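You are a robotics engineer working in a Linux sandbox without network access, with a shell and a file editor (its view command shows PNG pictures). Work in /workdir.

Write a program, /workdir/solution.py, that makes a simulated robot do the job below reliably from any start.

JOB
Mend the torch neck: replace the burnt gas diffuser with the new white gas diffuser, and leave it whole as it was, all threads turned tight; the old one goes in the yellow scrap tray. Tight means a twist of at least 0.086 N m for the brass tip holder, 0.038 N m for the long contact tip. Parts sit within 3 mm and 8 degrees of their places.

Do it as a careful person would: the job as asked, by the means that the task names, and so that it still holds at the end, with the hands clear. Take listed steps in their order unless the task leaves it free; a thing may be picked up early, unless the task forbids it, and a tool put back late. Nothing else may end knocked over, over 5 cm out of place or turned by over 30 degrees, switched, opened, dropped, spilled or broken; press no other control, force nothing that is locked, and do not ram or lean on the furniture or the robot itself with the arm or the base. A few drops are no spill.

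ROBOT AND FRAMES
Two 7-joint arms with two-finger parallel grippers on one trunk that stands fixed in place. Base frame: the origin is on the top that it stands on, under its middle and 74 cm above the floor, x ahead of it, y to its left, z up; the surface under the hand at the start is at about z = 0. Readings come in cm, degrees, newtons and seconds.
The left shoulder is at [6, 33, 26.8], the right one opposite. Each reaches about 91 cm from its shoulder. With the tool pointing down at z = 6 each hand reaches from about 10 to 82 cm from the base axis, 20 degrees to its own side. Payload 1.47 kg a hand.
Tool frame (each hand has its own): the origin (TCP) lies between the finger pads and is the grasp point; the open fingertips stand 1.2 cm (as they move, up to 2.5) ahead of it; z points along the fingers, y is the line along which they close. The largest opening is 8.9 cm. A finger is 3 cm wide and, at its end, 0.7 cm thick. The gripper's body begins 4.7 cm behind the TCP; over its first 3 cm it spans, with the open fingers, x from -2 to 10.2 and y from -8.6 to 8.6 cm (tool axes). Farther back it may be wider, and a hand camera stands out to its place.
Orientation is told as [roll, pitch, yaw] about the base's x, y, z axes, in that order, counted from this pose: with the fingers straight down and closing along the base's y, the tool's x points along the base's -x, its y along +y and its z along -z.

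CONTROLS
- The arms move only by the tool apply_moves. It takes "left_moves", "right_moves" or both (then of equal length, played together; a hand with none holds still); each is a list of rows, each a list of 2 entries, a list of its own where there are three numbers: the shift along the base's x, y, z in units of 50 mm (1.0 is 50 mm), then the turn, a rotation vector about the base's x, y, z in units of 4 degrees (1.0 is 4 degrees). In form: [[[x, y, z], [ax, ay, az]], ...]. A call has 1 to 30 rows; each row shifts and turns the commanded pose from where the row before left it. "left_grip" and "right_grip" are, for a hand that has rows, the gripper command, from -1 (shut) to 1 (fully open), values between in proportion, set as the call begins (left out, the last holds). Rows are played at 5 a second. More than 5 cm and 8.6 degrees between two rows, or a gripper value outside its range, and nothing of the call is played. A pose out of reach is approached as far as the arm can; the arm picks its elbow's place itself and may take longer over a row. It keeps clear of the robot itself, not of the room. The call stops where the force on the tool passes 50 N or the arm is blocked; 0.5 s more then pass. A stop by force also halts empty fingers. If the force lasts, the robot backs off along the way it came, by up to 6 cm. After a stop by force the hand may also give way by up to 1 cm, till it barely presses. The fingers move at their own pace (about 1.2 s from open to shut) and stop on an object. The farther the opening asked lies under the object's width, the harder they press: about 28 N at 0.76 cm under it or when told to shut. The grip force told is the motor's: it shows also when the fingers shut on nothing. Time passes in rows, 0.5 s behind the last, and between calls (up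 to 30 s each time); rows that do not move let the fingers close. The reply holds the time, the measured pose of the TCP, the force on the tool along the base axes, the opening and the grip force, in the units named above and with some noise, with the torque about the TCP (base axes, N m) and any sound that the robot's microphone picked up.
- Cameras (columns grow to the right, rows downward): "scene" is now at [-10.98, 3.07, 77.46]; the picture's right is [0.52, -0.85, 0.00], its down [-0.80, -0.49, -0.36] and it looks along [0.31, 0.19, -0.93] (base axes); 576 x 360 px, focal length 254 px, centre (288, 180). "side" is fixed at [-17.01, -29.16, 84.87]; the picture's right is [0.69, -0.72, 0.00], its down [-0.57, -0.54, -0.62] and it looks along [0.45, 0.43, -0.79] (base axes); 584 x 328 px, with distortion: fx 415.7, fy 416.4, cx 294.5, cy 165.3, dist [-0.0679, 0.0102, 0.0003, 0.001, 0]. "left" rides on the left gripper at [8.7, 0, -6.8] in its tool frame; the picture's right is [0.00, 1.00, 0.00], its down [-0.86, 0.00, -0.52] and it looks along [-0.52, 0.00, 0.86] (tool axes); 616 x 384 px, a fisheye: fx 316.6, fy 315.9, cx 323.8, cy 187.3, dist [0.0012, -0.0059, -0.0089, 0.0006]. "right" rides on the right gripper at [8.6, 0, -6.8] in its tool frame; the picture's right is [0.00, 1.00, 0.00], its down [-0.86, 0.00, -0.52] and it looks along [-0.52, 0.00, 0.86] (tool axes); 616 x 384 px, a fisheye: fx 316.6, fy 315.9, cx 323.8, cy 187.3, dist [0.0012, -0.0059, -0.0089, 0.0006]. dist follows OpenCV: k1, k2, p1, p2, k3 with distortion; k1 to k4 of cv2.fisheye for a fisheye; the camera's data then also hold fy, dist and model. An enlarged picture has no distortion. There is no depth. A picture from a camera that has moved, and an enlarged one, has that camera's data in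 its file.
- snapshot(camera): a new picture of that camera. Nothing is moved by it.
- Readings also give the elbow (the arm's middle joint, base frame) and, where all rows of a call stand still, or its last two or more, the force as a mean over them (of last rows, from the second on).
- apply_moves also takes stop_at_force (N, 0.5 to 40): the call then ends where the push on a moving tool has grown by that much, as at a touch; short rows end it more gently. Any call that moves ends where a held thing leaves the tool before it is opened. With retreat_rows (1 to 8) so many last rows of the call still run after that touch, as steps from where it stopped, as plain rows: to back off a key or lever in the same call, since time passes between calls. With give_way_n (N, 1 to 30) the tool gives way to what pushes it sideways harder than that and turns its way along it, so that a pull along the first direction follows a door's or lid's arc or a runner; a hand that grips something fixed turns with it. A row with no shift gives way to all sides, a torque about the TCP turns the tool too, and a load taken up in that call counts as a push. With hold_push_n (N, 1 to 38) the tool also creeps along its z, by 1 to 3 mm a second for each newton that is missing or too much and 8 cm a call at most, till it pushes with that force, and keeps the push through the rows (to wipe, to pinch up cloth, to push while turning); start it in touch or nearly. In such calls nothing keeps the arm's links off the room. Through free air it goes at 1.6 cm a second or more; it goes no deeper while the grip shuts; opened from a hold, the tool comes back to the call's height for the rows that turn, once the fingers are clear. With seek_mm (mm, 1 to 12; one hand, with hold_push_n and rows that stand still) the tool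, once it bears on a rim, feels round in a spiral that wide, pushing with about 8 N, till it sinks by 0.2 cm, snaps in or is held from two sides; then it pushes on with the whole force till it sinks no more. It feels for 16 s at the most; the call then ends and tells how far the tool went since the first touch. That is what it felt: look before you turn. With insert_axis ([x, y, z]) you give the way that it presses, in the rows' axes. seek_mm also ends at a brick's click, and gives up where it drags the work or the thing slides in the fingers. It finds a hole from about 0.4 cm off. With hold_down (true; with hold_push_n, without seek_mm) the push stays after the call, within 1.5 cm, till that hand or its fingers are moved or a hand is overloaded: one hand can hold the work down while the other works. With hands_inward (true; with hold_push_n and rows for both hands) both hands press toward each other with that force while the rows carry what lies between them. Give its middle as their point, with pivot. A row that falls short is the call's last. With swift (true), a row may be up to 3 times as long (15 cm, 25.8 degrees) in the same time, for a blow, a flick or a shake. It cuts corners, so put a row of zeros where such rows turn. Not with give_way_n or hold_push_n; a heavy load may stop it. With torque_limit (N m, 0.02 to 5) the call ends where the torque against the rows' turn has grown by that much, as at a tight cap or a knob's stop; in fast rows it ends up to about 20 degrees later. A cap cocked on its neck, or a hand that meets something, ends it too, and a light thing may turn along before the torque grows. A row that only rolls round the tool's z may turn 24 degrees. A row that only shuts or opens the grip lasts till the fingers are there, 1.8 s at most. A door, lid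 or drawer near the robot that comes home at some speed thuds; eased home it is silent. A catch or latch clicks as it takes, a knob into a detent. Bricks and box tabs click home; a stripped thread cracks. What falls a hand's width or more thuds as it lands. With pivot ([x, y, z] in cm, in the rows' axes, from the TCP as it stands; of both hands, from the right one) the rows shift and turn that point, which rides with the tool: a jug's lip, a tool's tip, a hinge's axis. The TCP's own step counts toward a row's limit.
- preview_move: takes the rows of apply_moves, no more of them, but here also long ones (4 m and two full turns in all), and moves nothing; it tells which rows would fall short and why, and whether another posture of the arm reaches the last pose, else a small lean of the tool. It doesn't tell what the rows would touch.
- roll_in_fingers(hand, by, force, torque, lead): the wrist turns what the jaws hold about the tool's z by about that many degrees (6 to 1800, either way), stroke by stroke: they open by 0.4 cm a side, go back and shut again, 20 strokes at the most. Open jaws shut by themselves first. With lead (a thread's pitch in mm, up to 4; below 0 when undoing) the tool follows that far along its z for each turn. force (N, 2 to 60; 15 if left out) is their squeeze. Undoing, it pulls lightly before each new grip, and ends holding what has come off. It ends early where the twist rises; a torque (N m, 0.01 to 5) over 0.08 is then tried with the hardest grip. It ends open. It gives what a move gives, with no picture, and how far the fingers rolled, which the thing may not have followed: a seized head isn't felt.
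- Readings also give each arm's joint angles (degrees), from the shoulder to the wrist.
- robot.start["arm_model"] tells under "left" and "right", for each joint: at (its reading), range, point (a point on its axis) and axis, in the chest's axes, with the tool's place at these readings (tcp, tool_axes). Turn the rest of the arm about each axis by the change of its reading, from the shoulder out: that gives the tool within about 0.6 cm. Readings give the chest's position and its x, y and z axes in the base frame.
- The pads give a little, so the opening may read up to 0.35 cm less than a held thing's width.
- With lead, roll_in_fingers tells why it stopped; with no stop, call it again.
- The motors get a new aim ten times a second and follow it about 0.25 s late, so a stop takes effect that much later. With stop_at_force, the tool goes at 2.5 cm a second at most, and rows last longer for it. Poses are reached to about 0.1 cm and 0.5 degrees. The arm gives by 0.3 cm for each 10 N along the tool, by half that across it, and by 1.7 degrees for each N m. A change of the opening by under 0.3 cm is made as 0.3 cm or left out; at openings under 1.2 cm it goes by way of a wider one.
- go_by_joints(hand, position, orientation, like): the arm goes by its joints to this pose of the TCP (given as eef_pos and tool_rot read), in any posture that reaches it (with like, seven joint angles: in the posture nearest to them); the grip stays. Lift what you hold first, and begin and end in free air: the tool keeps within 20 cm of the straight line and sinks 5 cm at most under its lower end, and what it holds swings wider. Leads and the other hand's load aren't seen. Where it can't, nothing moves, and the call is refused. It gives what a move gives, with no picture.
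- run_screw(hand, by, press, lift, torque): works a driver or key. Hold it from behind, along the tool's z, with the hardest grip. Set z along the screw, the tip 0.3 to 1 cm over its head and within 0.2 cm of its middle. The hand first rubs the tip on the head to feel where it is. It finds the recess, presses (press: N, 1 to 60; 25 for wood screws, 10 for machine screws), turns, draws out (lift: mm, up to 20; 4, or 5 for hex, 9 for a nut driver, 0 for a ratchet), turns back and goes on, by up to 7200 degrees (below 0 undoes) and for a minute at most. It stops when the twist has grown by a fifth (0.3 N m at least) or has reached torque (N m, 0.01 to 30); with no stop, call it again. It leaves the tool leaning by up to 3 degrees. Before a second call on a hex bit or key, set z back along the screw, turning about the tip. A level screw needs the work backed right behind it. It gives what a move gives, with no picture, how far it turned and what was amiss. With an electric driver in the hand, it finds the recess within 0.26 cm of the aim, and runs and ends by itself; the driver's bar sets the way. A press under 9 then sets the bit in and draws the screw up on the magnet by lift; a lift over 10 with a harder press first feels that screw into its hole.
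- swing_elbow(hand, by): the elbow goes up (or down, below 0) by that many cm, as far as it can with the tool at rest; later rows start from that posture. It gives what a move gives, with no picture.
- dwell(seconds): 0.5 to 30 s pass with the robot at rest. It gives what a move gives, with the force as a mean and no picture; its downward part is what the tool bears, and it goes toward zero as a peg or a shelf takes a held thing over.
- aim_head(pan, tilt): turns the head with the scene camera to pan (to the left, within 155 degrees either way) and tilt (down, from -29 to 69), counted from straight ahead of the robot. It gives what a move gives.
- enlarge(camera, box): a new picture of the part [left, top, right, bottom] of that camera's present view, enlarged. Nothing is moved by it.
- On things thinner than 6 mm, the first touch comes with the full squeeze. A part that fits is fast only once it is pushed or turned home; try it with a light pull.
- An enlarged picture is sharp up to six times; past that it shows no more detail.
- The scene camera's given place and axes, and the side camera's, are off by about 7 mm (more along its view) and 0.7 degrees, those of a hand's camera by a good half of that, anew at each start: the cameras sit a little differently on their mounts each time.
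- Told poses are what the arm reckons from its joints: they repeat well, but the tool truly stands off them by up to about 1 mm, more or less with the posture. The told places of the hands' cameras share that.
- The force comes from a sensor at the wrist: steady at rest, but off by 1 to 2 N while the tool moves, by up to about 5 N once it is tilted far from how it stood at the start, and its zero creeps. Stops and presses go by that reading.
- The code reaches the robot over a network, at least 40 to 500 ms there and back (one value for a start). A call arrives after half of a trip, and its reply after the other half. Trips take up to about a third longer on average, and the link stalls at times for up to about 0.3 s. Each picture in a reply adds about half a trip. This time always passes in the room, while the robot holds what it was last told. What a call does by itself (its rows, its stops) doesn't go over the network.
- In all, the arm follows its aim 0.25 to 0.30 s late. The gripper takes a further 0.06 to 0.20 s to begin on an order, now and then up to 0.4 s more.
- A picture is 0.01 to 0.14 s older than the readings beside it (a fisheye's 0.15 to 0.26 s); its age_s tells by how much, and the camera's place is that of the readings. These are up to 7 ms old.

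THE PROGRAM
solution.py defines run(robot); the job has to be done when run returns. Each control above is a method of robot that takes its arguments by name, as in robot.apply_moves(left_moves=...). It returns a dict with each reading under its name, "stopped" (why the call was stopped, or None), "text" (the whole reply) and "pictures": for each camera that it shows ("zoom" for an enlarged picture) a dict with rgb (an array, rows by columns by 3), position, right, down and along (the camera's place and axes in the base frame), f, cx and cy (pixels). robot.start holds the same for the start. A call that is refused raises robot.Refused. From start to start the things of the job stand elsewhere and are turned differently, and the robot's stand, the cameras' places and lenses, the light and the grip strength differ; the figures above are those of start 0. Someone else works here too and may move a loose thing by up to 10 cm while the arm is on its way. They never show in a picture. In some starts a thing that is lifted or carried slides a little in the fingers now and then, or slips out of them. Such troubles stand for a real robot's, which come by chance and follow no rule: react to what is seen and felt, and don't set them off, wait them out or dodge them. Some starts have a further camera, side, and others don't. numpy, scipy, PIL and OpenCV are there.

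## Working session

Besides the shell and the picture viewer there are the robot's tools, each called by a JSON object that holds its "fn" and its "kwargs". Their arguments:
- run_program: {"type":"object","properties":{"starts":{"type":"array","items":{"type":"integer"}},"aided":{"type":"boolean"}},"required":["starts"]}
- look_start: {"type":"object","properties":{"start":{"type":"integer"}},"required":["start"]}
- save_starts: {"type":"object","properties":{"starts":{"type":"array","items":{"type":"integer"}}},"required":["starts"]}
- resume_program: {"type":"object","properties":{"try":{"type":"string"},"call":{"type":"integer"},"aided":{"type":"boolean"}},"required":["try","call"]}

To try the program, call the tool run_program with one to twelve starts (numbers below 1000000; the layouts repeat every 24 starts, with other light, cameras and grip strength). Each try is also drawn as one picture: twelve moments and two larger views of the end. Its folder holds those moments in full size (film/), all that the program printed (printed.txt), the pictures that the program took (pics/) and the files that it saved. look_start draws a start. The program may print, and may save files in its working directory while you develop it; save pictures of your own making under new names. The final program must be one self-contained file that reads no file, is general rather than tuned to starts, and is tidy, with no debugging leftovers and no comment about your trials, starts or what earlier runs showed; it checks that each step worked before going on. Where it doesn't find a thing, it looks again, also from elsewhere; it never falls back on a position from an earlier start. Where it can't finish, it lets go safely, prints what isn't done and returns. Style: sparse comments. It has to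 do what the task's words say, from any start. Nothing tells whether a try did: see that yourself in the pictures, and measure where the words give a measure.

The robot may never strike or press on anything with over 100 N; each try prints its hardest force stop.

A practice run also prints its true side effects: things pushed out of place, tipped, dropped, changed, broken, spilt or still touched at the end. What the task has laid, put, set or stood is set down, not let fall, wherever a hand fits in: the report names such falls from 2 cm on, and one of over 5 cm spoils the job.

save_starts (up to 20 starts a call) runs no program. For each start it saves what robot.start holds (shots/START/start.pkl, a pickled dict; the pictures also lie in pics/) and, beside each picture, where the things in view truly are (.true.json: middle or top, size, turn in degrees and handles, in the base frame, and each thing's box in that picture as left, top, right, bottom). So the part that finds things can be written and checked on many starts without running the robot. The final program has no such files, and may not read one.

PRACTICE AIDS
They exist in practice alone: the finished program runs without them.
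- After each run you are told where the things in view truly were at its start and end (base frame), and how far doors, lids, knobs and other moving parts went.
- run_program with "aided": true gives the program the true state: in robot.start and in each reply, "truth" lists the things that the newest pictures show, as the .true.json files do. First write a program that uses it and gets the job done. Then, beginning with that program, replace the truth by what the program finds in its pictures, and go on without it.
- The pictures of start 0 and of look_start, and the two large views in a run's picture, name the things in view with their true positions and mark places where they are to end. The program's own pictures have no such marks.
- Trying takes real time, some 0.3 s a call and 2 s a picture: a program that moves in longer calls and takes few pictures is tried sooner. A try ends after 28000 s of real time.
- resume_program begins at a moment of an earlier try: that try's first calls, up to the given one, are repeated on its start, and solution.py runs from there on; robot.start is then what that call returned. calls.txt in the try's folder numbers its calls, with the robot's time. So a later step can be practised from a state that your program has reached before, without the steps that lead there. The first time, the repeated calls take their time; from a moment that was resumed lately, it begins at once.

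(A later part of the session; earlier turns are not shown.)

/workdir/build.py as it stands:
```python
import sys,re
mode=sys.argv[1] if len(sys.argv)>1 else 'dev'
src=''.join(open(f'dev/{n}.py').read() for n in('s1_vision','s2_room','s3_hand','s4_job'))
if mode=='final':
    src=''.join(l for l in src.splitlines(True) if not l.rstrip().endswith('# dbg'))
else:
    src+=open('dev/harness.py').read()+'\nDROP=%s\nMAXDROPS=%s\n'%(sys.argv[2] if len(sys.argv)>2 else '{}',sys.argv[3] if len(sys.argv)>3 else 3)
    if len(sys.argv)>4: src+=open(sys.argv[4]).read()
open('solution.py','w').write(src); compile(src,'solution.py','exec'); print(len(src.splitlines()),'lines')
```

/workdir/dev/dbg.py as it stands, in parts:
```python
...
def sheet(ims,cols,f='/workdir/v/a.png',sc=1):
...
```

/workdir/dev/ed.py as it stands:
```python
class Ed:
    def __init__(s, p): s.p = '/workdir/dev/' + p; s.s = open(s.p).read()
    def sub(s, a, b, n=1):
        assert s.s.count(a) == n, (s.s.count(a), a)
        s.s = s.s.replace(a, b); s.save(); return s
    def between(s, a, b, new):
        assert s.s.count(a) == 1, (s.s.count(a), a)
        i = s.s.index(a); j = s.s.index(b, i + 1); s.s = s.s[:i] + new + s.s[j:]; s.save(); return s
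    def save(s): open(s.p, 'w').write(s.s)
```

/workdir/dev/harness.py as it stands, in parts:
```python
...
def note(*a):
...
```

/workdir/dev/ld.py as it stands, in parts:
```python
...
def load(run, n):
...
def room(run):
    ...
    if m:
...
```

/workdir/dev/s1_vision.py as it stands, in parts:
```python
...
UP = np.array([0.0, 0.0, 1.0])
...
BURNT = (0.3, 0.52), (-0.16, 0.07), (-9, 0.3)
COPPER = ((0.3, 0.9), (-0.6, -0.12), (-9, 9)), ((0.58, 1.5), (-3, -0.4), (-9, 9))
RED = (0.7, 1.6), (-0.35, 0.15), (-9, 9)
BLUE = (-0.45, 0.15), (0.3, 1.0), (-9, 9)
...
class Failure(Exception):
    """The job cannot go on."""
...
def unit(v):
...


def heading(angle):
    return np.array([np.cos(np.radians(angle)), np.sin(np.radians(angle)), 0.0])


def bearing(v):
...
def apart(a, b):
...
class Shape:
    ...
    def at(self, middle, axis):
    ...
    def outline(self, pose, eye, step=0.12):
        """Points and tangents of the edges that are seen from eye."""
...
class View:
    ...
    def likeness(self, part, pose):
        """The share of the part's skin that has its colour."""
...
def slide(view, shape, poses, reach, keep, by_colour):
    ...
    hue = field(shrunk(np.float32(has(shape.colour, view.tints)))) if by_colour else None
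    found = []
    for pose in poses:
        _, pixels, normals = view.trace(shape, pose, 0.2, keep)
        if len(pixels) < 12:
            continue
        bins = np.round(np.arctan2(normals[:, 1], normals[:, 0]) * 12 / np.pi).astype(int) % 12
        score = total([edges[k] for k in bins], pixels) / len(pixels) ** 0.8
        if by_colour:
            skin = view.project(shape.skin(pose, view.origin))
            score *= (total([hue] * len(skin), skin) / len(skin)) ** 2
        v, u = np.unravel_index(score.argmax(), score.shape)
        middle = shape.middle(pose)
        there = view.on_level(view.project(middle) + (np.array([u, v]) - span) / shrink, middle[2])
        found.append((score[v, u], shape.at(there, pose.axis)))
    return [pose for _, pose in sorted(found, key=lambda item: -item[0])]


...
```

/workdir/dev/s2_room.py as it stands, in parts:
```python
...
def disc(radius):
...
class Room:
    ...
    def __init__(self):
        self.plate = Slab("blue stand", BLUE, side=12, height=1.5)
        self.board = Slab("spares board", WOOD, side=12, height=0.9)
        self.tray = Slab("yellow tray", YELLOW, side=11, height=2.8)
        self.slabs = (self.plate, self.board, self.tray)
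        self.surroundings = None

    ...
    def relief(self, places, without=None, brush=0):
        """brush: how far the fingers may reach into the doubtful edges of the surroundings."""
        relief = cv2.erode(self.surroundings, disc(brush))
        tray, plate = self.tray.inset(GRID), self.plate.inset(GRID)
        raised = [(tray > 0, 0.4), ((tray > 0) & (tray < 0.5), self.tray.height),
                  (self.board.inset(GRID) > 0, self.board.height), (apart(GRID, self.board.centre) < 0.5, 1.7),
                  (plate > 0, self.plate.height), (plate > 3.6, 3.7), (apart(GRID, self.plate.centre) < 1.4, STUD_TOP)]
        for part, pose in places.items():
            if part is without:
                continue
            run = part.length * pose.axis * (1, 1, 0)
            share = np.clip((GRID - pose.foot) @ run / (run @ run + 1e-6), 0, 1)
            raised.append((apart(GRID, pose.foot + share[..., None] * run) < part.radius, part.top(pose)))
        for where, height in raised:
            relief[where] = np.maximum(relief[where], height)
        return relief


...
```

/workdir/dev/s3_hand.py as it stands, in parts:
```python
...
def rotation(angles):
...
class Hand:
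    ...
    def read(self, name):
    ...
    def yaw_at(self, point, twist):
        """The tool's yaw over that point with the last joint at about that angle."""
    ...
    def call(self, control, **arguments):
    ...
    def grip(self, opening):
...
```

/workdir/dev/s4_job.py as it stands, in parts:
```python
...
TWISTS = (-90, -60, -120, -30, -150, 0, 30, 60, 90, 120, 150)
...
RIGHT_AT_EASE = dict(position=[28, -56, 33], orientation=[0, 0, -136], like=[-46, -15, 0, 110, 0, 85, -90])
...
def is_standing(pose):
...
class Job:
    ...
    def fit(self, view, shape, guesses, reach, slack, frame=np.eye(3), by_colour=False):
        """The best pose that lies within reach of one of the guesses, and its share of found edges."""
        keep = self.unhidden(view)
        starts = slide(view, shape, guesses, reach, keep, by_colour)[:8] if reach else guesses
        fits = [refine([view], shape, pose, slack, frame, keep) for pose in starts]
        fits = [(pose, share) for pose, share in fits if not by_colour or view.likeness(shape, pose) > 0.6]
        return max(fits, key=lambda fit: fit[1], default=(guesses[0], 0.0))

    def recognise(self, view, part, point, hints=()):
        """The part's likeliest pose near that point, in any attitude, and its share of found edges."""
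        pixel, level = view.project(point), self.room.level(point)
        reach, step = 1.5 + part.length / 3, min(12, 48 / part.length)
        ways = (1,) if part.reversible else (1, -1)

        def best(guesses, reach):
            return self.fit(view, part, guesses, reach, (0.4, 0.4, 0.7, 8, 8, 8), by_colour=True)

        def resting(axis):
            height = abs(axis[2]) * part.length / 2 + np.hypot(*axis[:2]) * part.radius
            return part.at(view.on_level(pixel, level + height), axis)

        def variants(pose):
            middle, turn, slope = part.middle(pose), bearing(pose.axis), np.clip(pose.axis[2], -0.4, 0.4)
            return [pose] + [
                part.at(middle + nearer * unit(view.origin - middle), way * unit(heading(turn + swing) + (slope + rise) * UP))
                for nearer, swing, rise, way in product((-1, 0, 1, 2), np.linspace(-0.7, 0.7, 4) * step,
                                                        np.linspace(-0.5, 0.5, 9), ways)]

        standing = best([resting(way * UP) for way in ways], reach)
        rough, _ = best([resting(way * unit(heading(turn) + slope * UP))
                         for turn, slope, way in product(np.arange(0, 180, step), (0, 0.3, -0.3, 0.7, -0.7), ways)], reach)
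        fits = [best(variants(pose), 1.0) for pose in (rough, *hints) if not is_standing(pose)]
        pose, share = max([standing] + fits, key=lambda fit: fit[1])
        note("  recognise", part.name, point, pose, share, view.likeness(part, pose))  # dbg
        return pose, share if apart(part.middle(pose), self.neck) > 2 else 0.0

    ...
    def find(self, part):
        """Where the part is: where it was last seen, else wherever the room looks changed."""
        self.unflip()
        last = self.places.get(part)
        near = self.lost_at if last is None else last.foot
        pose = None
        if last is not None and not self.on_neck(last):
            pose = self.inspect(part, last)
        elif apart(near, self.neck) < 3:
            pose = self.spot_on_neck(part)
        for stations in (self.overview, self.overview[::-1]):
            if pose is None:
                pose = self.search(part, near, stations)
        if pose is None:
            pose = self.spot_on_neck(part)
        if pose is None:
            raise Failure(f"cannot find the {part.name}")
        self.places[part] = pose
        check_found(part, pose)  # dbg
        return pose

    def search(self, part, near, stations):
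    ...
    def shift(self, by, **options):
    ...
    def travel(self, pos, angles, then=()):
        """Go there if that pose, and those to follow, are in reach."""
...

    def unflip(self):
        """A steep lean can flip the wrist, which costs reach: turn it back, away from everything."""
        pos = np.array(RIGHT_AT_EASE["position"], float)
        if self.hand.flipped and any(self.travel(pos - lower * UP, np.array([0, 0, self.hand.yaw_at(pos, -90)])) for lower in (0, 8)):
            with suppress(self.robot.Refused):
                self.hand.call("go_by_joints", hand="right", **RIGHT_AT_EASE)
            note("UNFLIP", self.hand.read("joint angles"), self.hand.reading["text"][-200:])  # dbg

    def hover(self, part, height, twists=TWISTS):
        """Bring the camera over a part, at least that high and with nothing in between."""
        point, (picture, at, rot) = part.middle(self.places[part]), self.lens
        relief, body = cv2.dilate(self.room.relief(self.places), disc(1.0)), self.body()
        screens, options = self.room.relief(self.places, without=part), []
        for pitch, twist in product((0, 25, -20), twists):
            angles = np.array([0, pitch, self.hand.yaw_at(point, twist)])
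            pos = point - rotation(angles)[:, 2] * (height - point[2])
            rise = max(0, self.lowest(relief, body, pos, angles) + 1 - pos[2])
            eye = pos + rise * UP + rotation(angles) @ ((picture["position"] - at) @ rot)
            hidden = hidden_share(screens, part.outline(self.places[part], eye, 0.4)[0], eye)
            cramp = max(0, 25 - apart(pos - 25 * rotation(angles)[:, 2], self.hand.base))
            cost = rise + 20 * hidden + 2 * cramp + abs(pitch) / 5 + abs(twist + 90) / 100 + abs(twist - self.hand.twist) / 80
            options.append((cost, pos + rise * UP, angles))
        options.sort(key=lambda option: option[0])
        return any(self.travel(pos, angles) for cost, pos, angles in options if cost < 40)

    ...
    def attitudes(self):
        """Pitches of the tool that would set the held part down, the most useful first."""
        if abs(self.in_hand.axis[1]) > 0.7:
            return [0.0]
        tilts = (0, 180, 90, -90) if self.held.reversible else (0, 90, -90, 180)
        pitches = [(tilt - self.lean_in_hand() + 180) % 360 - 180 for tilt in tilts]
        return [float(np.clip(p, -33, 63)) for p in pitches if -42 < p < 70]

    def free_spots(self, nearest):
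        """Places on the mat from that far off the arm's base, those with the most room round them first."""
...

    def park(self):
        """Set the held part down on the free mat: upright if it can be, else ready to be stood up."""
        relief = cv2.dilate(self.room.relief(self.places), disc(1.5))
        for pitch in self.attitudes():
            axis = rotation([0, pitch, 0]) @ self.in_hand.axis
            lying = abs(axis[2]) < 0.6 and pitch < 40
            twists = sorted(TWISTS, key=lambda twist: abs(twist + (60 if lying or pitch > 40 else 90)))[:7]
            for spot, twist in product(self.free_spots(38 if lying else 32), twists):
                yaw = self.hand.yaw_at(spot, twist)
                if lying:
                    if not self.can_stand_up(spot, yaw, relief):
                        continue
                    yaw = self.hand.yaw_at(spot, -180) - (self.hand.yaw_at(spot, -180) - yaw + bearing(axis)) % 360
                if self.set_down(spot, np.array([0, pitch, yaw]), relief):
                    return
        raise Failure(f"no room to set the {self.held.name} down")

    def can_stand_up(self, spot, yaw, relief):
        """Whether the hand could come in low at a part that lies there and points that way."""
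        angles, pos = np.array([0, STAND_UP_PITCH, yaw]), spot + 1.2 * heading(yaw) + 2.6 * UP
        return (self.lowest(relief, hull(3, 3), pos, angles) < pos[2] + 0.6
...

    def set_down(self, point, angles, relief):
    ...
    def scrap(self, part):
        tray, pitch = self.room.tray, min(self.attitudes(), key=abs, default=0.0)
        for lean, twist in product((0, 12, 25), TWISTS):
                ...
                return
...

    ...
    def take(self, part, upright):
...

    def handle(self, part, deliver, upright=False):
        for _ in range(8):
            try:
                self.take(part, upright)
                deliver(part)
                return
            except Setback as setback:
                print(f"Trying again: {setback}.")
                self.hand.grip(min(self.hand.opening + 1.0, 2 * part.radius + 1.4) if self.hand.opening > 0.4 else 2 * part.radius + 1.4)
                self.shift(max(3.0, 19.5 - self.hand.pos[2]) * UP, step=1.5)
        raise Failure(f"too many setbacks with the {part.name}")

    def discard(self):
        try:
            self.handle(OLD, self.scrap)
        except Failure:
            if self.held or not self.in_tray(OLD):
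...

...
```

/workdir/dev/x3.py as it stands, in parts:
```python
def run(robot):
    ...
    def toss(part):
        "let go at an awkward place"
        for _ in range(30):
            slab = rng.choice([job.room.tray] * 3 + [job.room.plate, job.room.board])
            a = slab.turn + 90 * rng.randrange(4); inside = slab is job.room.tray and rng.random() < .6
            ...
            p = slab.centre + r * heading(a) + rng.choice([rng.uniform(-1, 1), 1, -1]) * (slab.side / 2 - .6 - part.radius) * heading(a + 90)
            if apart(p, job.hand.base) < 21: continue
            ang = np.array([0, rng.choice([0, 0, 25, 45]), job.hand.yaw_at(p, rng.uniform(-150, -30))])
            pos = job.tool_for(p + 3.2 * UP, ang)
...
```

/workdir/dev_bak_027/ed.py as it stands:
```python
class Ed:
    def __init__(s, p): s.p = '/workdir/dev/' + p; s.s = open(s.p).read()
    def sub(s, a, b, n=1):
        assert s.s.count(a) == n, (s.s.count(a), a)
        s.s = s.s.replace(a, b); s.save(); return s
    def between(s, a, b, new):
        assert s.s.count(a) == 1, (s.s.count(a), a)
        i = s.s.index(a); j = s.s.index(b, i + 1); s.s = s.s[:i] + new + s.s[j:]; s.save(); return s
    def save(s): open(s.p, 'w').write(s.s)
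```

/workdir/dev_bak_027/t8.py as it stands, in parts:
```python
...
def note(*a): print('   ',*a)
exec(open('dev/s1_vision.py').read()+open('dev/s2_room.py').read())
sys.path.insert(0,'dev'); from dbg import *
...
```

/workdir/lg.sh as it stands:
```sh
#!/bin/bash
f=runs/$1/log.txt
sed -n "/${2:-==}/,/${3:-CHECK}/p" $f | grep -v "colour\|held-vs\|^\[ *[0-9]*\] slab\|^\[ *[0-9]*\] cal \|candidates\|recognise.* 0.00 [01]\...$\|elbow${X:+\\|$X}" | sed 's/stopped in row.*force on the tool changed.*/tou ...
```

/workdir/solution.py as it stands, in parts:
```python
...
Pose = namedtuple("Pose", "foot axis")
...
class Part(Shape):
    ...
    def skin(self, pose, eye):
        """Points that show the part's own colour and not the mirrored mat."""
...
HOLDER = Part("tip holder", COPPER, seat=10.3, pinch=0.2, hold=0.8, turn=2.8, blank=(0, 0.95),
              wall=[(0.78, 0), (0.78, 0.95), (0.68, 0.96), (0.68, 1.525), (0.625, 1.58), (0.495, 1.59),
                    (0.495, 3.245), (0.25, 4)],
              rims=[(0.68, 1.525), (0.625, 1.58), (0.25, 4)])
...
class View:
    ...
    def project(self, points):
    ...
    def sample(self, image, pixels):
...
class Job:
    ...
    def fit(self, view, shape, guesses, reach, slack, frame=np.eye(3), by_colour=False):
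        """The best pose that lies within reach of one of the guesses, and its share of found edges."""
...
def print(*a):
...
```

```bash
cd /workdir && python3 - <<'E'
import sys; sys.path.insert(0,'dev')
from ed import Ed
r=Ed('s2_room.py')
r.sub("side=12, height=1.5","side=12, height=2.0").sub("(plate > 3.6, 3.7)","(plate > 3.7, 4.1)")
j=Ed('s4_job.py')
j.sub('''        fits = [(pose, share) for pose, share in fits if not by_colour or view.likeness(shape, pose) > 0.6]
''','''        if by_colour:
            fits = [(pose, share * min(1, len(shape.outline(pose, view.origin)[0]) / 80))
                    for pose, share in fits if view.likeness(shape, pose) > min(0.6, 1.1 - share)]
''')
j.sub('''        def resting(axis):
            height = abs(axis[2]) * part.length / 2 + np.hypot(*axis[:2]) * part.radius
''','''        def resting(axis, higher=0.0):
            height = higher + abs(axis[2]) * part.length / 2 + np.hypot(*axis[:2]) * part.radius
''')
j.sub("[resting(way * UP) for way in ways]","[resting(way * UP, higher) for way in ways for higher in (-1, 0, 1, 2)]")
E
python3 build.py && SC=.45 python3 dev/t6.py 5 035_start43:19 43:26 43:27 43:28 43:29 43:30 43:34 43:35 43:36 43:38 43:53 43:54 43:59 43:60 43:22
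```

```text
1603 lines
start43 19 tip holder 0.00 0.88 0.8s [ 2.6  4.3 -1. ] 0 4
start43 26 tip holder 0.50 0.83 0.9s [0.6 8.8 0.3] 0 51
start43 27 tip holder 0.35 0.75 1.0s [0.6 8.2 3.2] 0 178
start43 28 tip holder 0.79 0.75 0.9s [ 0.1  0.2 -0. ] 0 1
start43 29 tip holder 0.00 0.71 0.6s [-0.1  4.2  0.1] 0 93
start43 30 tip holder 0.30 0.88 0.7s [0.4 0.2 1. ] 0 113
start43 34 tip holder 0.44 0.92 0.9s [1.7 1.1 1. ] 0 123
start43 35 tip holder 0.33 0.71 0.7s [-1.1  0.6  2.6] 0 126
start43 36 tip holder 0.31 0.92 0.7s [0.3 0.1 1. ] 0 112
start43 38 tip holder 0.38 0.83 0.9s [ -6.6 -17.2  -1.6] 0 92
start43 53 tip holder 0.33 0.96 0.7s [ 0.4 -0.4  0.5] 0 122
start43 54 tip holder 0.32 0.83 0.6s [0.6 0.4 1.6] 0 118
start43 59 tip holder 0.00 0.79 0.7s [ 1.3  3.4 -0.5] 0 116
start43 60 tip holder 0.00 0.71 0.6s [-0.1  3.2  0.3] 0 100
start43 22 tip holder 0.50 0.96 1.3s [-1.1 55.3 -3.1] 0 68
```

```bash
cd /workdir && python3 - <<'E'
import sys; sys.path.insert(0,'dev')
from ld import *
from solution import *
for n in (29,30,35,36,60):
    v,j,m=load('035_start43',n)
    pose,sh=j.fit(v,HOLDER,[Pose(np.array([24,-5.6,2.0]),UP)],1.0,(.3,.3,.1,0,0,0))
    t=v.sample(v.tints,v.project(HOLDER.skin(pose,v.origin))[None])[0]
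    print(n,pose.foot,round(sh,2),v.likeness(HOLDER,pose)); print(t.reshape(8,3,3)[:,1].T.round(2))
E
```

```text
29 [23.97  -5.549  1.999] 0.96 0.20833333333333334
[[ 0.79  0.73  0.49  0.43  0.41  0.41  0.46  0.5 ]
 [-0.59 -0.14  0.18  0.22  0.2   0.17  0.1  -0.04]
 [-0.03 -0.63 -1.   -1.01 -0.9  -0.79 -0.7  -0.55]]
30 [23.994 -5.536  1.983] 0.98 0.25
[[ 0.81  0.8   0.7   0.56  0.58  0.55  0.54  0.62]
 [-0.52 -0.31 -0.08  0.08  0.05  0.04  0.   -0.15]
 [-0.28 -0.55 -0.83 -0.98 -0.91 -0.87 -0.72 -0.49]]
35 [23.985 -5.523  2.006] 0.91 0.16666666666666666
[[ 0.71  0.67  0.46  0.32  0.32  0.34  0.34  0.41]
 [-0.22 -0.04  0.26  0.28  0.28  0.22  0.19 -0.01]
 [-0.32 -0.51 -0.81 -0.84 -0.86 -0.82 -0.83 -0.72]]
36 [23.991 -5.53   1.995] 0.96 0.20833333333333334
[[ 0.81  0.71  0.56  0.51  0.53  0.54  0.58  0.62]
 [-0.44 -0.14  0.08  0.08  0.05  0.03 -0.03 -0.15]
 [-0.46 -0.72 -0.98 -0.91 -0.85 -0.8  -0.62 -0.4 ]]
60 [23.987 -5.547  2.021] 0.92 0.125
[[ 0.69  0.71  0.6   0.55  0.37  0.39  0.37  0.42]
 [-0.4  -0.11  0.11  0.16  0.27  0.22  0.2   0.04]
 [ 0.06 -0.39 -0.58 -0.66 -0.78 -0.71 -0.74 -0.64]]
```

```bash
cd /workdir && python3 - <<'E'
import sys; sys.path.insert(0,'dev')
from ed import Ed
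Ed('s4_job.py').sub("> min(0.6, 1.1 - share)]","> 0.6]")
Ed('s1_vision.py').sub('''COPPER = ((0.3, 0.9), (-0.6, -0.12), (-9, 9)), ((0.58, 1.5), (-3, -0.4), (-9, 9))
''','''COPPER = (((0.3, 0.9), (-0.6, -0.12), (-9, 9)), ((0.58, 1.5), (-3, -0.4), (-9, 9)),
          ((0.3, 0.9), (-0.12, 0.32), (-9, -0.3)))
''')
E
python3 build.py && SC=.45 python3 dev/t6.py 5 035_start43:26 43:28 43:29 43:30 43:34 43:35 43:36 43:53 43:54 43:59 43:60; OMP_NUM_THREADS=1 OPENBLAS_NUM_THREADS=1 NP=2 EV=4 timeout 500 python3 dev/t11.py $(ls runs | grep "^031\|^033_start2\|^035_start4[057]") | grep "^('"
```

```text
1604 lines
start43 26 tip holder 0.44 0.96 0.9s [2.7 6.5 0.7] 0 97
start43 28 tip holder 0.79 1.00 0.8s [ 0.1  0.2 -0. ] 0 1
start43 29 tip holder 0.95 1.00 0.6s [ 0.1  0.2 -0. ] 0 0
start43 30 tip holder 0.99 1.00 0.6s [ 0.1  0.2 -0. ] 0 0
start43 34 tip holder 0.57 1.00 0.8s [-0.3  1.8  2.2] 0 112
start43 35 tip holder 0.74 1.00 0.7s [-0.   0.2  0.1] 0 2
start43 36 tip holder 0.96 1.00 0.6s [ 0.1  0.1 -0.1] 0 1
start43 53 tip holder 0.95 1.00 0.6s [0.1 0.2 0. ] 0 0
start43 54 tip holder 0.99 1.00 0.6s [ 0.1  0.2 -0. ] 0 0
start43 59 tip holder 0.91 1.00 0.6s [0.1 0.2 0. ] 0 0
start43 60 tip holder 0.93 1.00 0.6s [0.1 0.2 0. ] 0 0
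('burnt diffuser', False, 'none', 'none') 6
('burnt diffuser', True, 'good', 'good') 37
('burnt diffuser', True, 'none', 'none') 2
('new diffuser', False, 'none', 'none') 4
('new diffuser', False, 'none', 'wrong') 1
('new diffuser', True, 'good', 'good') 12
('nozzle', False, 'none', 'none') 1
('nozzle', False, 'wrong', 'wrong') 1
('nozzle', True, 'good', 'good') 11
('nozzle', True, 'good', 'wrong') 2
('nozzle', True, 'none', 'good') 1
('nozzle', True, 'none', 'none') 1
('nozzle', True, 'wrong', 'good') 1
('tip holder', False, 'none', 'none') 9
('tip holder', False, 'none', 'wrong') 1
('tip holder', False, 'wrong', 'wrong') 2
('tip holder', True, 'good', 'good') 10
('tip holder', True, 'good', 'wrong') 1
('tip holder', True, 'none', 'good') 2
('tip holder', True, 'none', 'wrong') 1
('washer', False, 'none', 'none') 21
('washer', False, 'none', 'wrong') 1
('washer', True, 'good', 'good') 12
('washer', True, 'good', 'wrong') 1
('washer', True, 'none', 'none') 4
```

```bash
cd /workdir && python3 - <<'E'
s=open('dev/x3.py').read()
a=s.index("            slab = rng.choice"); b=s.index("            if apart(p, job.hand.base) < 21")
s=s[:a]+'''            p = job.neck + rng.uniform(2.3 + part.radius, 5.2) * heading(rng.uniform(0, 360)) + rng.choice([0, 1, 4]) * UP
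'''+s[b:]
s=s.replace("range(30)","range(60)").replace("rng.choice([0, 0, 25, 45])","rng.choice([0, 0, 25])")
open('dev/x6.py','w').write(s)
E
python3 build.py dev "{}" 0 dev/x6.py
```

```text
1634 lines
```

{"fn": "run_program", "kwargs": {"starts": [48,49,58,71], "aided": true}}

```text
start 48: the program ran to its end; ended at 981 s after 649 calls; force stops 0; side effects: none; picture: runs/036_start48/film.png
truly, at the start (base frame, cm): white gas diffuser middle [29.0, 26.3, 1.9], turned -94.0 degrees; long contact tip middle [24.5, 8.0, 12.9], turned -90.0 degrees; push-on nozzle middle [24.5, 8.0, 10.5], turned -90.0 degrees; scrap tray top [23.8, -7.9, 0.4], turned -64.0 degrees; spares board middle [29.0, 26.3, 0.9], turned -94.0 degrees; leaflet middle [50.6, 2.8, 12.8], turned -81.0 degrees; contact tip box middle [53.5, 40.0, 1.4], turned -90.0 degrees; torch neck stand middle [24.5, 8.0, 5.6], turned -90.0 degrees; gas nozzle box middle [61.5, 40.0, 1.8], turned -90.0 degrees
truly, at the end (base frame, cm): white gas diffuser middle [29.4, -54.8, 1.0], turned 156.0 degrees; red insulating washer middle [36.3, -43.6, 0.3], turned -105.0 degrees; brass tip holder middle [51.4, -31.3, 0.8], turned 16.0 degrees; long contact tip middle [51.4, -31.3, 2.6], turned 16.0 degrees; push-on nozzle middle [38.1, -30.6, 4.0], turned -10.0 degrees; burnt gas diffuser middle [49.2, -43.5, 1.0], turned 100.0 degrees; scrap tray top [23.8, -7.9, 0.4], turned -64.0 degrees; red tape gun middle [50.9, -64.9, 2.9], turned 0.0 degrees; orange spatter blanket middle [24.4, 58.9, 2.3], its own corners [[22.6, 60.0, 0.1], [19.7, 45.6, 2.7], [24.0, 57.9, 6.7], [31.9, 74.5, 0.6]], 24% lying open; blanket weight middle [32.3, 78.5, 2.3], turned -90.0 degrees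; blanket weight middle [25.1, 79.3, 2.3], turned -90.0 degrees; blanket weight middle [17.8, 78.5, 2.3], turned -90.0 degrees
nozz 52; nozz 53; tip  52; tip  60; wash 53; wash 52; burn 54; burn 53; new  55; new  87

start 49: the program ran to its end; ended at 1111 s after 669 calls; force stops 0; side effects: neck nozzle on the floor; picture: runs/036_start49/film.png
truly, at the start (base frame, cm): white gas diffuser middle [28.6, 15.2, 1.9], turned -93.0 degrees; long contact tip middle [24.5, -2.0, 12.9], turned -90.0 degrees; push-on nozzle middle [24.5, -2.0, 10.5], turned -90.0 degrees; scrap tray top [25.9, -17.6, 0.4], turned -110.0 degrees; leaflet middle [48.4, -2.9, 12.8], turned -86.0 degrees; spares board middle [28.6, 15.2, 0.9], turned -93.0 degrees; torch neck stand middle [24.5, -2.0, 5.6], turned -90.0 degrees; yellow scrap tray middle [25.9, -17.6, 1.4], turned -110.0 degrees; contact tip box middle [53.5, 30.0, 1.4], turned -90.0 degrees; gas nozzle box middle [61.5, 30.0, 1.8], turned -90.0 degrees
truly, at the end (base frame, cm): white gas diffuser middle [46.7, -48.9, 1.0], turned -178.0 degrees; red insulating washer middle [50.6, -36.5, 0.3], turned -20.0 degrees; brass tip holder middle [37.7, -37.1, 0.8], turned -5.0 degrees; long contact tip middle [37.7, -37.1, 2.6], turned -5.0 degrees; push-on nozzle middle [-51.6, -0.9, -72.6], turned -169.0 degrees; burnt gas diffuser middle [33.7, -49.3, 1.0], turned 119.0 degrees; scrap tray top [25.9, -17.6, 0.4], turned -110.0 degrees; red tape gun middle [50.9, -74.9, 2.9], turned 0.0 degrees; blanket weight middle [32.3, 68.5, 2.3], turned -90.0 degrees; yellow scrap tray middle [25.9, -17.6, 1.4], turned -110.0 degrees; blanket weight middle [25.1, 69.3, 2.3], turned -90.0 degrees;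 blanket weight middle [17.8, 68.5, 2.3], turned -90.0 degrees; weight rack middle [21.5, 77.5, 0.9], turned -90.0 degrees; orange spatter blanket middle [24.5, 48.9, 2.3], its own corners [[22.6, 50.0, 0.1], [19.7, 35.6, 2.7], [24.0, 47.9, 6.7], [31.9, 64.5, 0.6]], 24% lying open; blanket weight middle [10.6, 69.3, 2.3], turned -90.0 degrees
FAIL nozz cannot find the nozzle ([22.6, 1.6, 6.1], 35) pic30; tip  60; tip  153; wash 55; wash 70; burn 55; burn 56; new  127; new  62

start 58: the program ran to its end; ended at 1031 s after 708 calls; force stops 0; side effects: neck worn on the floor; picture: runs/036_start58/film.png
truly, at the start (base frame, cm): white gas diffuser middle [25.6, 7.6, 1.9], turned -86.0 degrees; long contact tip middle [24.5, -7.0, 12.9], turned -90.0 degrees; push-on nozzle middle [24.5, -7.0, 10.5], turned -90.0 degrees; scrap tray top [22.3, -27.5, 0.4], turned -80.0 degrees; leaflet middle [48.3, -9.4, 12.8], turned -94.0 degrees; yellow scrap tray middle [22.3, -27.5, 1.4], turned -80.0 degrees; torch neck stand middle [24.5, -7.0, 5.6], turned -90.0 degrees; spares board middle [25.6, 7.6, 0.9], turned -86.0 degrees
truly, at the end (base frame, cm): white gas diffuser middle [43.3, -54.4, 1.0], turned -85.0 degrees; red insulating washer middle [30.2, -54.2, 0.3], turned -99.0 degrees; brass tip holder middle [50.1, -43.2, 0.8], turned -174.0 degrees; long contact tip middle [50.1, -43.2, 2.6], turned -174.0 degrees; push-on nozzle middle [36.8, -42.1, 4.0], turned -15.0 degrees; scrap tray top [22.3, -27.5, 0.4], turned -80.0 degrees; red tape gun middle [50.9, -79.9, 2.9], turned 0.0 degrees; yellow scrap tray middle [22.3, -27.5, 1.4], turned -80.0 degrees; blanket weight middle [32.4, 63.5, 2.3], turned -90.0 degrees; blanket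 weight middle [25.1, 64.3, 2.3], turned -90.0 degrees; blanket weight middle [17.9, 63.5, 2.3], turned -90.0 degrees; weight rack middle [21.5, 72.5, 0.9], turned -90.0 degrees; orange spatter blanket middle [24.5, 43.9, 2.3], its own corners [[22.6, 45.0, 0.1], [19.7, 30.6, 2.7], [24.0, 42.9, 6.7], [31.9, 59.5, 0.6]], 24% lying open
nozz 53; nozz 52; tip  57; tip  115; wash 49; wash 52; burn 49; FAIL burn no room to set the burnt diffuser down ([26.5, -10.9, 5.5], 90) pic106; new  50; new  49

start 71: the program ran to its end; ended at 1151 s after 736 calls; force stops 0; side effects: none; picture: runs/036_start71/film.png
truly, at the start (base frame, cm): white gas diffuser middle [17.0, 22.5, 1.9], turned -84.0 degrees; long contact tip middle [19.5, 8.0, 12.9], turned -90.0 degrees; push-on nozzle middle [19.5, 8.0, 10.5], turned -90.0 degrees; scrap tray top [18.6, -13.7, 0.4], turned -78.0 degrees; leaflet middle [42.9, 7.1, 12.8], turned -106.0 degrees; contact tip box middle [48.5, 40.0, 1.4], turned -90.0 degrees; spares board middle [17.0, 22.5, 0.9], turned -84.0 degrees; gas nozzle box middle [56.5, 40.0, 1.8], turned -90.0 degrees; torch neck stand middle [19.5, 8.0, 5.6], turned -90.0 degrees; drive roller box middle [64.5, 40.0, 1.6], turned -90.0 degrees
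truly, at the end (base frame, cm): white gas diffuser middle [31.9, -51.9, 1.0], turned 68.0 degrees; red insulating washer middle [37.4, -39.9, 0.3], turned -117.0 degrees; brass tip holder middle [50.7, -28.7, 0.8], turned -43.0 degrees; long contact tip middle [50.7, -28.7, 2.6], turned -43.0 degrees; push-on nozzle middle [37.6, -26.5, 4.0], turned -93.0 degrees; burnt gas diffuser middle [50.3, -41.5, 1.0], turned 36.0 degrees; scrap tray top [18.6, -13.7, 0.4], turned -78.0 degrees; red tape gun middle [45.9, -65.0, 2.9], turned 0.0 degrees; blanket weight middle [27.4, 78.5, 2.3], turned -90.0 degrees; orange spatter blanket middle [19.5, 58.9, 2.3], its own corners [[17.6, 60.0, 0.1], [14.7, 45.6, 2.7], [19.0, 57.9, 6.7], [26.9, 74.5, 0.6]], 24% lying open; yellow scrap tray middle [18.6, -13.7, 1.4], turned -78.0 degrees; blanket weight middle [20.1, 79.3, 2.3], turned -90.0 degrees; red blanket tray middle [53.0, 75.0, 1.5], turned -90.0 degrees; blanket weight middle [12.9, 78.5, 2.3], turned -90.0 degrees
nozz 52; nozz 133; tip  58; tip  130; wash 54; wash 60; burn 56; burn 57; new  55; new  51
```

```bash
cd /workdir && X="no way" W=150 ./lg.sh 036_start49 "== nozzle 0" "== tip holder 0" | head -30; echo; X="no way" W=150 ./lg.sh 036_start58 "== burnt diffuser 1" "== new diffuser 0" | head -30; grep -h "FLIP" runs/03[56]*/log.txt | sed 's/  */ /g' | cut -c1-300;  SC=.45 python3 dev/t1.py 4 036_start49:15 49:16 49:17 49:18
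```

```text
[12] == nozzle 0
[13] on neck nozzle [0.033 -0.018 -0.008] [-0.003 -0.001 1.] 0.90 1.00
[13] found nozzle [24.5, -2.0, 10.5] [0.09 0.03 -0.01] tilt 0 0
[13] closed nozzle 2.73 [-0.5 -1.5 0.2]
[13] ['heard: pop']
[13] TOSSED nozzle [22.374 2.588 4.]
[13] search nozzle [21.749 4.073 7.711]
[17] recognise nozzle [24.105 -0.918 1.] [24.4 -1.86 2.29]^[-0.27 0.74 0.62] 0.26 1.00
[19] recognise nozzle [22.771 4.718 1.] [23.75 11.09 -0.04]^[0.01 -0.75 0.66] 0.28 0.67
[20] search nozzle [21.749 4.073 7.711]
[24] recognise nozzle [23.986 -0.515 1.] [22.93 1.19 2.05]^[-0.01 0.01 1.] 0.37 0.62
[25] recognise nozzle [-5.123 19.085 1.] [-5.41 19.82 2.62]^[0.07 0.99 0.13] 0.50 1.00
[27] recognise nozzle [23.782 2.433 1.] [23.45 3.16 3.11]^[0.01 -0.01 1.] 0.10 0.67
[30] on neck nozzle None None 0 None
[30] FAILED cannot find the nozzle
[30] == tip holder 0

[92] == burnt diffuser 1
[93] inspect burnt diffuser [43.193 -54.406 0.01] 0.90 1.00
[93] found burnt diffuser [43.2, -54.5, 1.0] [-0.01 0.09 0.01] tilt 0 0
[93] grasp [0. 0. -119.91] 3.35 [0. 0. 2.049]
[94] confirm burnt diffuser [0.042 0.044 -0.001] 0.91 1.00
[95] confirm burnt diffuser [0.004 -0.025 -0.002] 0.92 1.00
[95] closed burnt diffuser 1.92 [-0.2 -0.4 -0.6]
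[95] TOSSED burnt diffuser [28.57 -9.125 4.]
[95] search burnt diffuser [28.373 -8.908 7.665]
[97] recognise burnt diffuser [26.911 -11.386 1.] [25.62 -11.5 3.11]^[0.84 0.54 -0.] 0.69 1.00
[103] recognise burnt diffuser [26.46 -10.96 3.105] [25.65 -11.4 3.05]^[0.84 0.54 -0.] 0.85 0.92
[104] recognise burnt diffuser [26.485 -10.859 3.051] [25.71 -11.5 3.06]^[0.84 0.55 -0.] 0.82 0.96
[104] two views burnt diffuser [25.69 -11.42 2.97]^[0.84 0.54 -0.01] 0.59
[104] found burnt diffuser [26.7, -10.9, 3.0] [-0.17 0.03 -0.03] tilt 90 90
[104] grasp [0. 0. -237.116] 3.40 [0.597 -0.924 1.684]
[105] confirm burnt diffuser [-0.013 -0.015 0.006] 0.71 0.33
[106] confirm burnt diffuser [-0.001 -0.001 0.011] 0.95 0.04
[106] closed burnt diffuser 2.00 [-0.4 -0.4 -0.2]
[106] FAILED no room to set the burnt diffuser down
[106] == new diffuser 0
[ 33] FLIP apply_moves [24.49, -6.91, 15.55] [0.0, -0.1, -15.5] [171.3, 47.1, -120.9, 149.8, 43.2, 66.4, -145.2] -> [57.0, -42.82, 4.6] [-0.1, 0.3, -100.9] [38.6, 39.5, -54.2, 114.1, 43.3, 49.4, -119.1]
[114] FLIP apply_moves [29.61, -54.85, 5.53] [0.0, -0.4, -132.8] [32.6, -35.1, -82.1, 154.8, -54.0, 45.3, -50.8] -> [25.25, 2.6, 10.32] [0.2, 25.0, -28.2] [145.2, -43.3, -93.4, 137.6, -25.7, 47.0, -80.5]
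[ 51] FLIP apply_moves [35.97, 4.47, 5.09] [-0.2, -0.2, 22.0] [168.1, -42.5, -112.5, 122.4, -52.6, 52.2, -114.7] -> [35.99, -25.46, 4.73] [0.0, 4.5, 149.7] [55.6, -12.5, -45.3, 163.0, -28.9, 25.2, 67.2]
[ 54] FLIP apply_moves [43.88, -36.97, 7.12] [0.2, 0.1, 114.0] [45.8, -0.2, -51.8, 146.6, -0.6, 33.7, 60.5] -> [42.77, -38.45, 5.67] [-0.1, 59.9, -123.6] [-73.2, 48.0, 25.6, 126.6, -125.5, -47.4, 20.3]
[ 56] FLIP apply_moves [42.84, -38.41, 5.1] [0.0, 60.5, -123.7] [-73.6, 49.6, 25.6, 126.1, -125.4, -47.0, 19.2] -> [37.02, -35.19, 5.74] [-0.5, -33.1, -67.0] [86.1, 39.6, -71.7, 137.3, -170.6, -26.9, 78.7]
[ 57] FLIP go_by_joints [28.03, -55.98, 32.88] [0.2, -0.1, -136.4] [38.3, 22.6, -106.4, 103.9, -158.3, -83.1, 64.3] -> [28.01, -55.98, 32.96] [-0.1, 0.1, -136.1] [-29.2, -32.3, -12.7, 128.9, -6.6, 82.8, -83.1]
[ 57] UNFLIP [-29.2 -32.3 -12.7 128.9 -6.6 82.8 -83.1] ht_joint angles: [-29.2, -32.3, -12.7, 128.9, -6.6, 82.8, -83.1]
[ 71] FLIP apply_moves [20.0, -4.14, 7.09] [0.2, 0.0, -27.8] [170.9, 42.1, -101.5, 154.3, 56.2, 52.2, -129.0] -> [29.23, -51.17, 5.18] [-0.1, -0.3, -125.7] [69.8, 50.9, -98.4, 158.3, 65.9, 56.8, -138.5]
[ 90] FLIP apply_moves [19.81, -5.05, 7.58] [-0.1, 0.4, -11.8] [174.4, 40.5, -105.6, 155.9, 53.3, 51.8, -143.7] -> [38.12, -51.21, 5.71] [0.3, 0.4, -109.5] [61.2, 43.7, -88.4, 144.7, 60.3, 53.2, -143.4]
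[ 85] FLIP apply_moves [37.57, -39.6, 5.25] [0.1, -0.2, -102.1] [61.6, -26.7, -80.1, 155.8, -45.8, 38.5, -56.5] -> [24.09, 10.82, 10.03] [0.1, 25.0, -42.4] [165.3, -35.9, -105.0, 132.0, -17.4, 34.5, -67.7]
```

View /workdir/v/a.png

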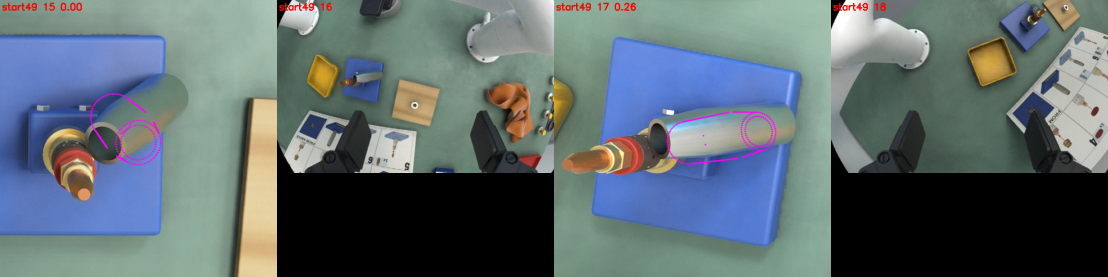

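```bash
cd /workdir && sed -n '/\[106\]   closed/,/== new diffuser 0/p' runs/036_start58/log.txt | cut -c1-120 | awk 'NR<8 || NR%12==0'; sed -n '/\[106\]   closed/,/== new diffuser 0/p' runs/036_start58/log.txt | wc -l;  sed -n '/\[ 97\]/,/\[106\]/p' runs/036_start58/log.txt | grep -v recog | cut -c1-150 | head -20
```

```text
[106]   closed burnt diffuser 2.00 [-0.4 -0.4 -0.2]
[106] FAILED no room to set the burnt diffuser down
[106] == new diffuser 0
3
[102]   no way to [ 26.46  -10.96   13.356] [ 0.     0.    17.142]
[102]    elbow [-10.5, -27.2, 50.9] [174.4, 41.3, -126.8, 156.2, 38.7, 57.9, -150.4]
[103]    elbow [-7.19, -27.19, 52.81] [174.2, 33.3, -122.7, 158.9, 38.8, 47.7, 60.9]
[104]   two views burnt diffuser [ 25.69 -11.42   2.97]^[ 0.84  0.54 -0.01] 0.59
[104]    found burnt diffuser [26.7, -10.9, 3.0] [-0.17  0.03 -0.03] tilt 90 90
[104]   grasp [   0.       0.    -237.116] 3.40 [ 0.597 -0.924  1.684]
[105]   confirm burnt diffuser [-0.013 -0.015  0.006] 0.71 0.33
[106]   confirm burnt diffuser [-0.001 -0.001  0.011] 0.95 0.04
```

```bash
cd /workdir && python3 - <<'E'
import sys; sys.path.insert(0,'dev')
from ed import Ed
v=Ed('s1_vision.py')
v.sub('''def heading(angle):
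    return np.array([np.cos(np.radians(angle)), np.sin(np.radians(angle)), 0.0])
''','''def heading(angle, rise=0.0):
    angle, rise = np.radians([angle, rise])
    return np.array([np.cos(angle) * np.cos(rise), np.sin(angle) * np.cos(rise), np.sin(rise)])
''')
j=Ed('s4_job.py')
j.between('''        def variants(pose):''','''        note("  recognise"''','''        def closer(pose):
            middle, turn, rise = part.middle(pose), bearing(pose.axis), np.degrees(np.arcsin(pose.axis[2]))
            rises = rise - np.clip(rise, -10, 10) + np.linspace(-24, 24, 9)
            return best([pose] + [
                part.at(middle + nearer * unit(view.origin - middle), way * heading(turn + swing * step, rise))
                for nearer, swing, rise, way in product((-1, 0, 1, 2), np.linspace(-0.7, 0.7, 4), rises, ways)], 1.0)

        fits = [best([resting(way * UP, higher) for way in ways for higher in (-1, 0, 1, 2)], reach)]
        fits += [closer(pose) for pose in hints if not is_standing(pose)]
        for rises in ((0, 17, -17), (35, -35, 52, -52, 68, -68)):
            rough, _ = best([resting(way * heading(turn, rise))
                             for turn, rise, way in product(np.arange(0, 180, step), rises, ways)], reach)
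            fits.append(closer(rough))
            pose, share = max(fits, key=lambda fit: fit[1])
            if share > 0.65:
                break
''')
j.between('''    def park(self):''','''    def can_stand_up(''','''    def park(self):
        """Set the held part down on the free mat: upright if it can be, else ready to be stood up."""
        relief = cv2.dilate(self.room.relief(self.places), disc(1.5))
        for choosy, pitch in product((True, False), self.attitudes()):
            axis = rotation([0, pitch, 0]) @ self.in_hand.axis
            lying = choosy and abs(axis[2]) < 0.6 and pitch < 40
            twists = sorted(TWISTS, key=lambda twist: abs(twist + (60 if lying or pitch > 40 else 90)))
            for spot, twist in product(self.free_spots(26 + 6 * choosy + 6 * lying), twists[:7] if choosy else twists):
                yaw = self.hand.yaw_at(spot, twist)
                if lying:
                    if not self.can_stand_up(spot, yaw, relief):
                        continue
                    yaw = self.hand.yaw_at(spot, -180) - (self.hand.yaw_at(spot, -180) - yaw + bearing(axis)) % 360
                if self.set_down(spot, np.array([0, pitch, yaw]), relief):
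                    return
        raise Failure(f"no room to set the {self.held.name} down")

''')
j.sub('''        return [float(np.clip(p, -33, 63)) for p in pitches if -42 < p < 70]''','''        return [float(np.clip(p, -33, 63)) for p in pitches if -42 < p < 70] or [0.0]''')
j.sub("min(self.attitudes(), key=abs, default=0.0)","min(self.attitudes(), key=abs)")
j.between('''    def unflip(self):''','''    def hover(''','''    def unwind(self):
        """Bring the arm back into its easy posture, away from everything."""
        pos = np.array(RIGHT_AT_EASE["position"], float)
        if any(self.travel(pos - lower * UP, np.array([0, 0, self.hand.yaw_at(pos, twist)]))
               for twist, lower in product((-90, self.hand.twist), (0, 8))):
            with suppress(self.robot.Refused):
                self.hand.call("go_by_joints", hand="right", **RIGHT_AT_EASE)
            note("UNWIND", self.hand.read("joint angles"))  # dbg

''')
j.sub('''        self.unflip()
''','''        if self.hand.flipped:
            self.unwind()
''')
j.between('''    def handle(self''','''    def discard(''','''    def handle(self, part, deliver, upright=False):
        for attempt in range(9):
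            try:
                self.take(part, upright)
                deliver(part)
                return
            except Setback as setback:
                print(f"Trying again: {setback}.")
                roomy = 2 * part.radius + 1.4
                self.hand.grip(min(self.hand.opening + 1.0, roomy) if self.hand.opening > 0.4 else roomy)
                self.shift(max(3.0, 19.5 - self.hand.pos[2]) * UP, step=1.5)
                if attempt % 2:
                    self.unwind()
        raise Failure(f"too many setbacks with the {part.name}")

''')
E
python3 build.py && SC=.45 python3 dev/t6.py 5 036_start49:17 49:19 49:24 49:27 032_start31:30 31:33 31:41 31:60; OMP_NUM_THREADS=1 OPENBLAS_NUM_THREADS=1 NP=2 EV=4 timeout 500 python3 dev/t11.py $(ls runs | grep "^031\|^033_start2\|^035_start4[057]") | grep "^('"
```

```text
1614 lines
start49 17 nozzle 0.37 0.67 2.8s [ 0.1 -0.1  0.3] 35 48
start49 19 nozzle 0.31 0.71 2.9s [ 1.3  7.4 -3.5] 35 62
start49 24 nozzle 0.33 0.79 2.8s [ 0.6 -0.2 -2.5] 35 65
start49 27 nozzle 0.29 0.92 2.9s [-0.1  0.2 -0.2] 35 37
start31 30 nozzle 0.61 0.88 2.8s [ 0.  -0.1 -0.2] 124 124
start31 33 nozzle 0.58 0.75 2.6s [-0.1 -0.2 -0.3] 124 124
start31 41 nozzle 0.39 1.00 2.5s [0.7 0.8 0.6] 124 55
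start31 60 nozzle 0.53 0.75 2.6s [-0.1 -0.1 -0.1] 124 125
('burnt diffuser', False, 'none', 'none') 6
('burnt diffuser', True, 'good', 'good') 37
('burnt diffuser', True, 'none', 'none') 2
('new diffuser', False, 'none', 'none') 4
('new diffuser', False, 'none', 'wrong') 1
('new diffuser', True, 'good', 'good') 12
('nozzle', False, 'none', 'none') 1
('nozzle', False, 'wrong', 'none') 1
('nozzle', True, 'good', 'good') 11
('nozzle', True, 'good', 'wrong') 2
('nozzle', True, 'none', 'good') 1
('nozzle', True, 'none', 'none') 1
('nozzle', True, 'wrong', 'good') 1
('tip holder', False, 'none', 'none') 10
('tip holder', False, 'wrong', 'wrong') 2
('tip holder', True, 'good', 'good') 10
('tip holder', True, 'good', 'wrong') 1
('tip holder', True, 'none', 'good') 3
('washer', False, 'none', 'none') 21
('washer', False, 'none', 'wrong') 1
('washer', True, 'good', 'good') 12
('washer', True, 'good', 'wrong') 1
('washer', True, 'none', 'none') 4
```

```bash
cd /workdir && grep -n "found new diffuser.*tilt 90" runs/035_start{34,38,45}/log.txt | cut -c1-140; grep -h "found new diffuser" runs/035_start{34,38,45}/log.txt | grep " 8.7\]" | cut -c1-120; python3 - <<'E'
import sys,re; sys.path.insert(0,'dev')
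from ld import *
ims=[]
for r in('035_start34','035_start38','035_start45'):
    ns=[int(re.match(r'\[ *(\d+)',l)[1]) for l in open(f'runs/{r}/log.txt') if re.search('found new diffuser.*tilt 90',l)]
    for n in (ns[0]-1,ns[0]):
        v,j,m=load(r,n); c=v.project(np.array(m['truth']['white gas diffuser'][0])).astype(int); h=150
        ims.append(np.pad(v.rgb,((h,h),(h,h),(0,0)))[c[1]:c[1]+2*h,c[0]:c[0]+2*h].copy())
sheet(ims,6,sc=.7)
E
```

```text
runs/035_start45/log.txt:115:[ 50]    found new diffuser [33.9, 10.4, 1.0] [-0.06  0.13  0.  ] tilt 90 90
runs/035_start45/log.txt:126:[ 55]    found new diffuser [50.6, -36.9, 1.0] [-0.04  0.02 -0.1 ] tilt 90 90
[ 54]    found new diffuser [24.6, -7.0, 8.7] [-0.19 -0.12  0.08] tilt 180 0
[ 39]    found new diffuser [24.5, -1.9, 8.7] [ 0.06 -0.08  0.05] tilt 0 0
[ 64]    found new diffuser [24.6, 8.0, 8.7] [-0.12  0.1   0.08] tilt 0 0Traceback (most recent call last):
  File "<stdin>", line 6, in <module>
IndexError: list index out of range
```

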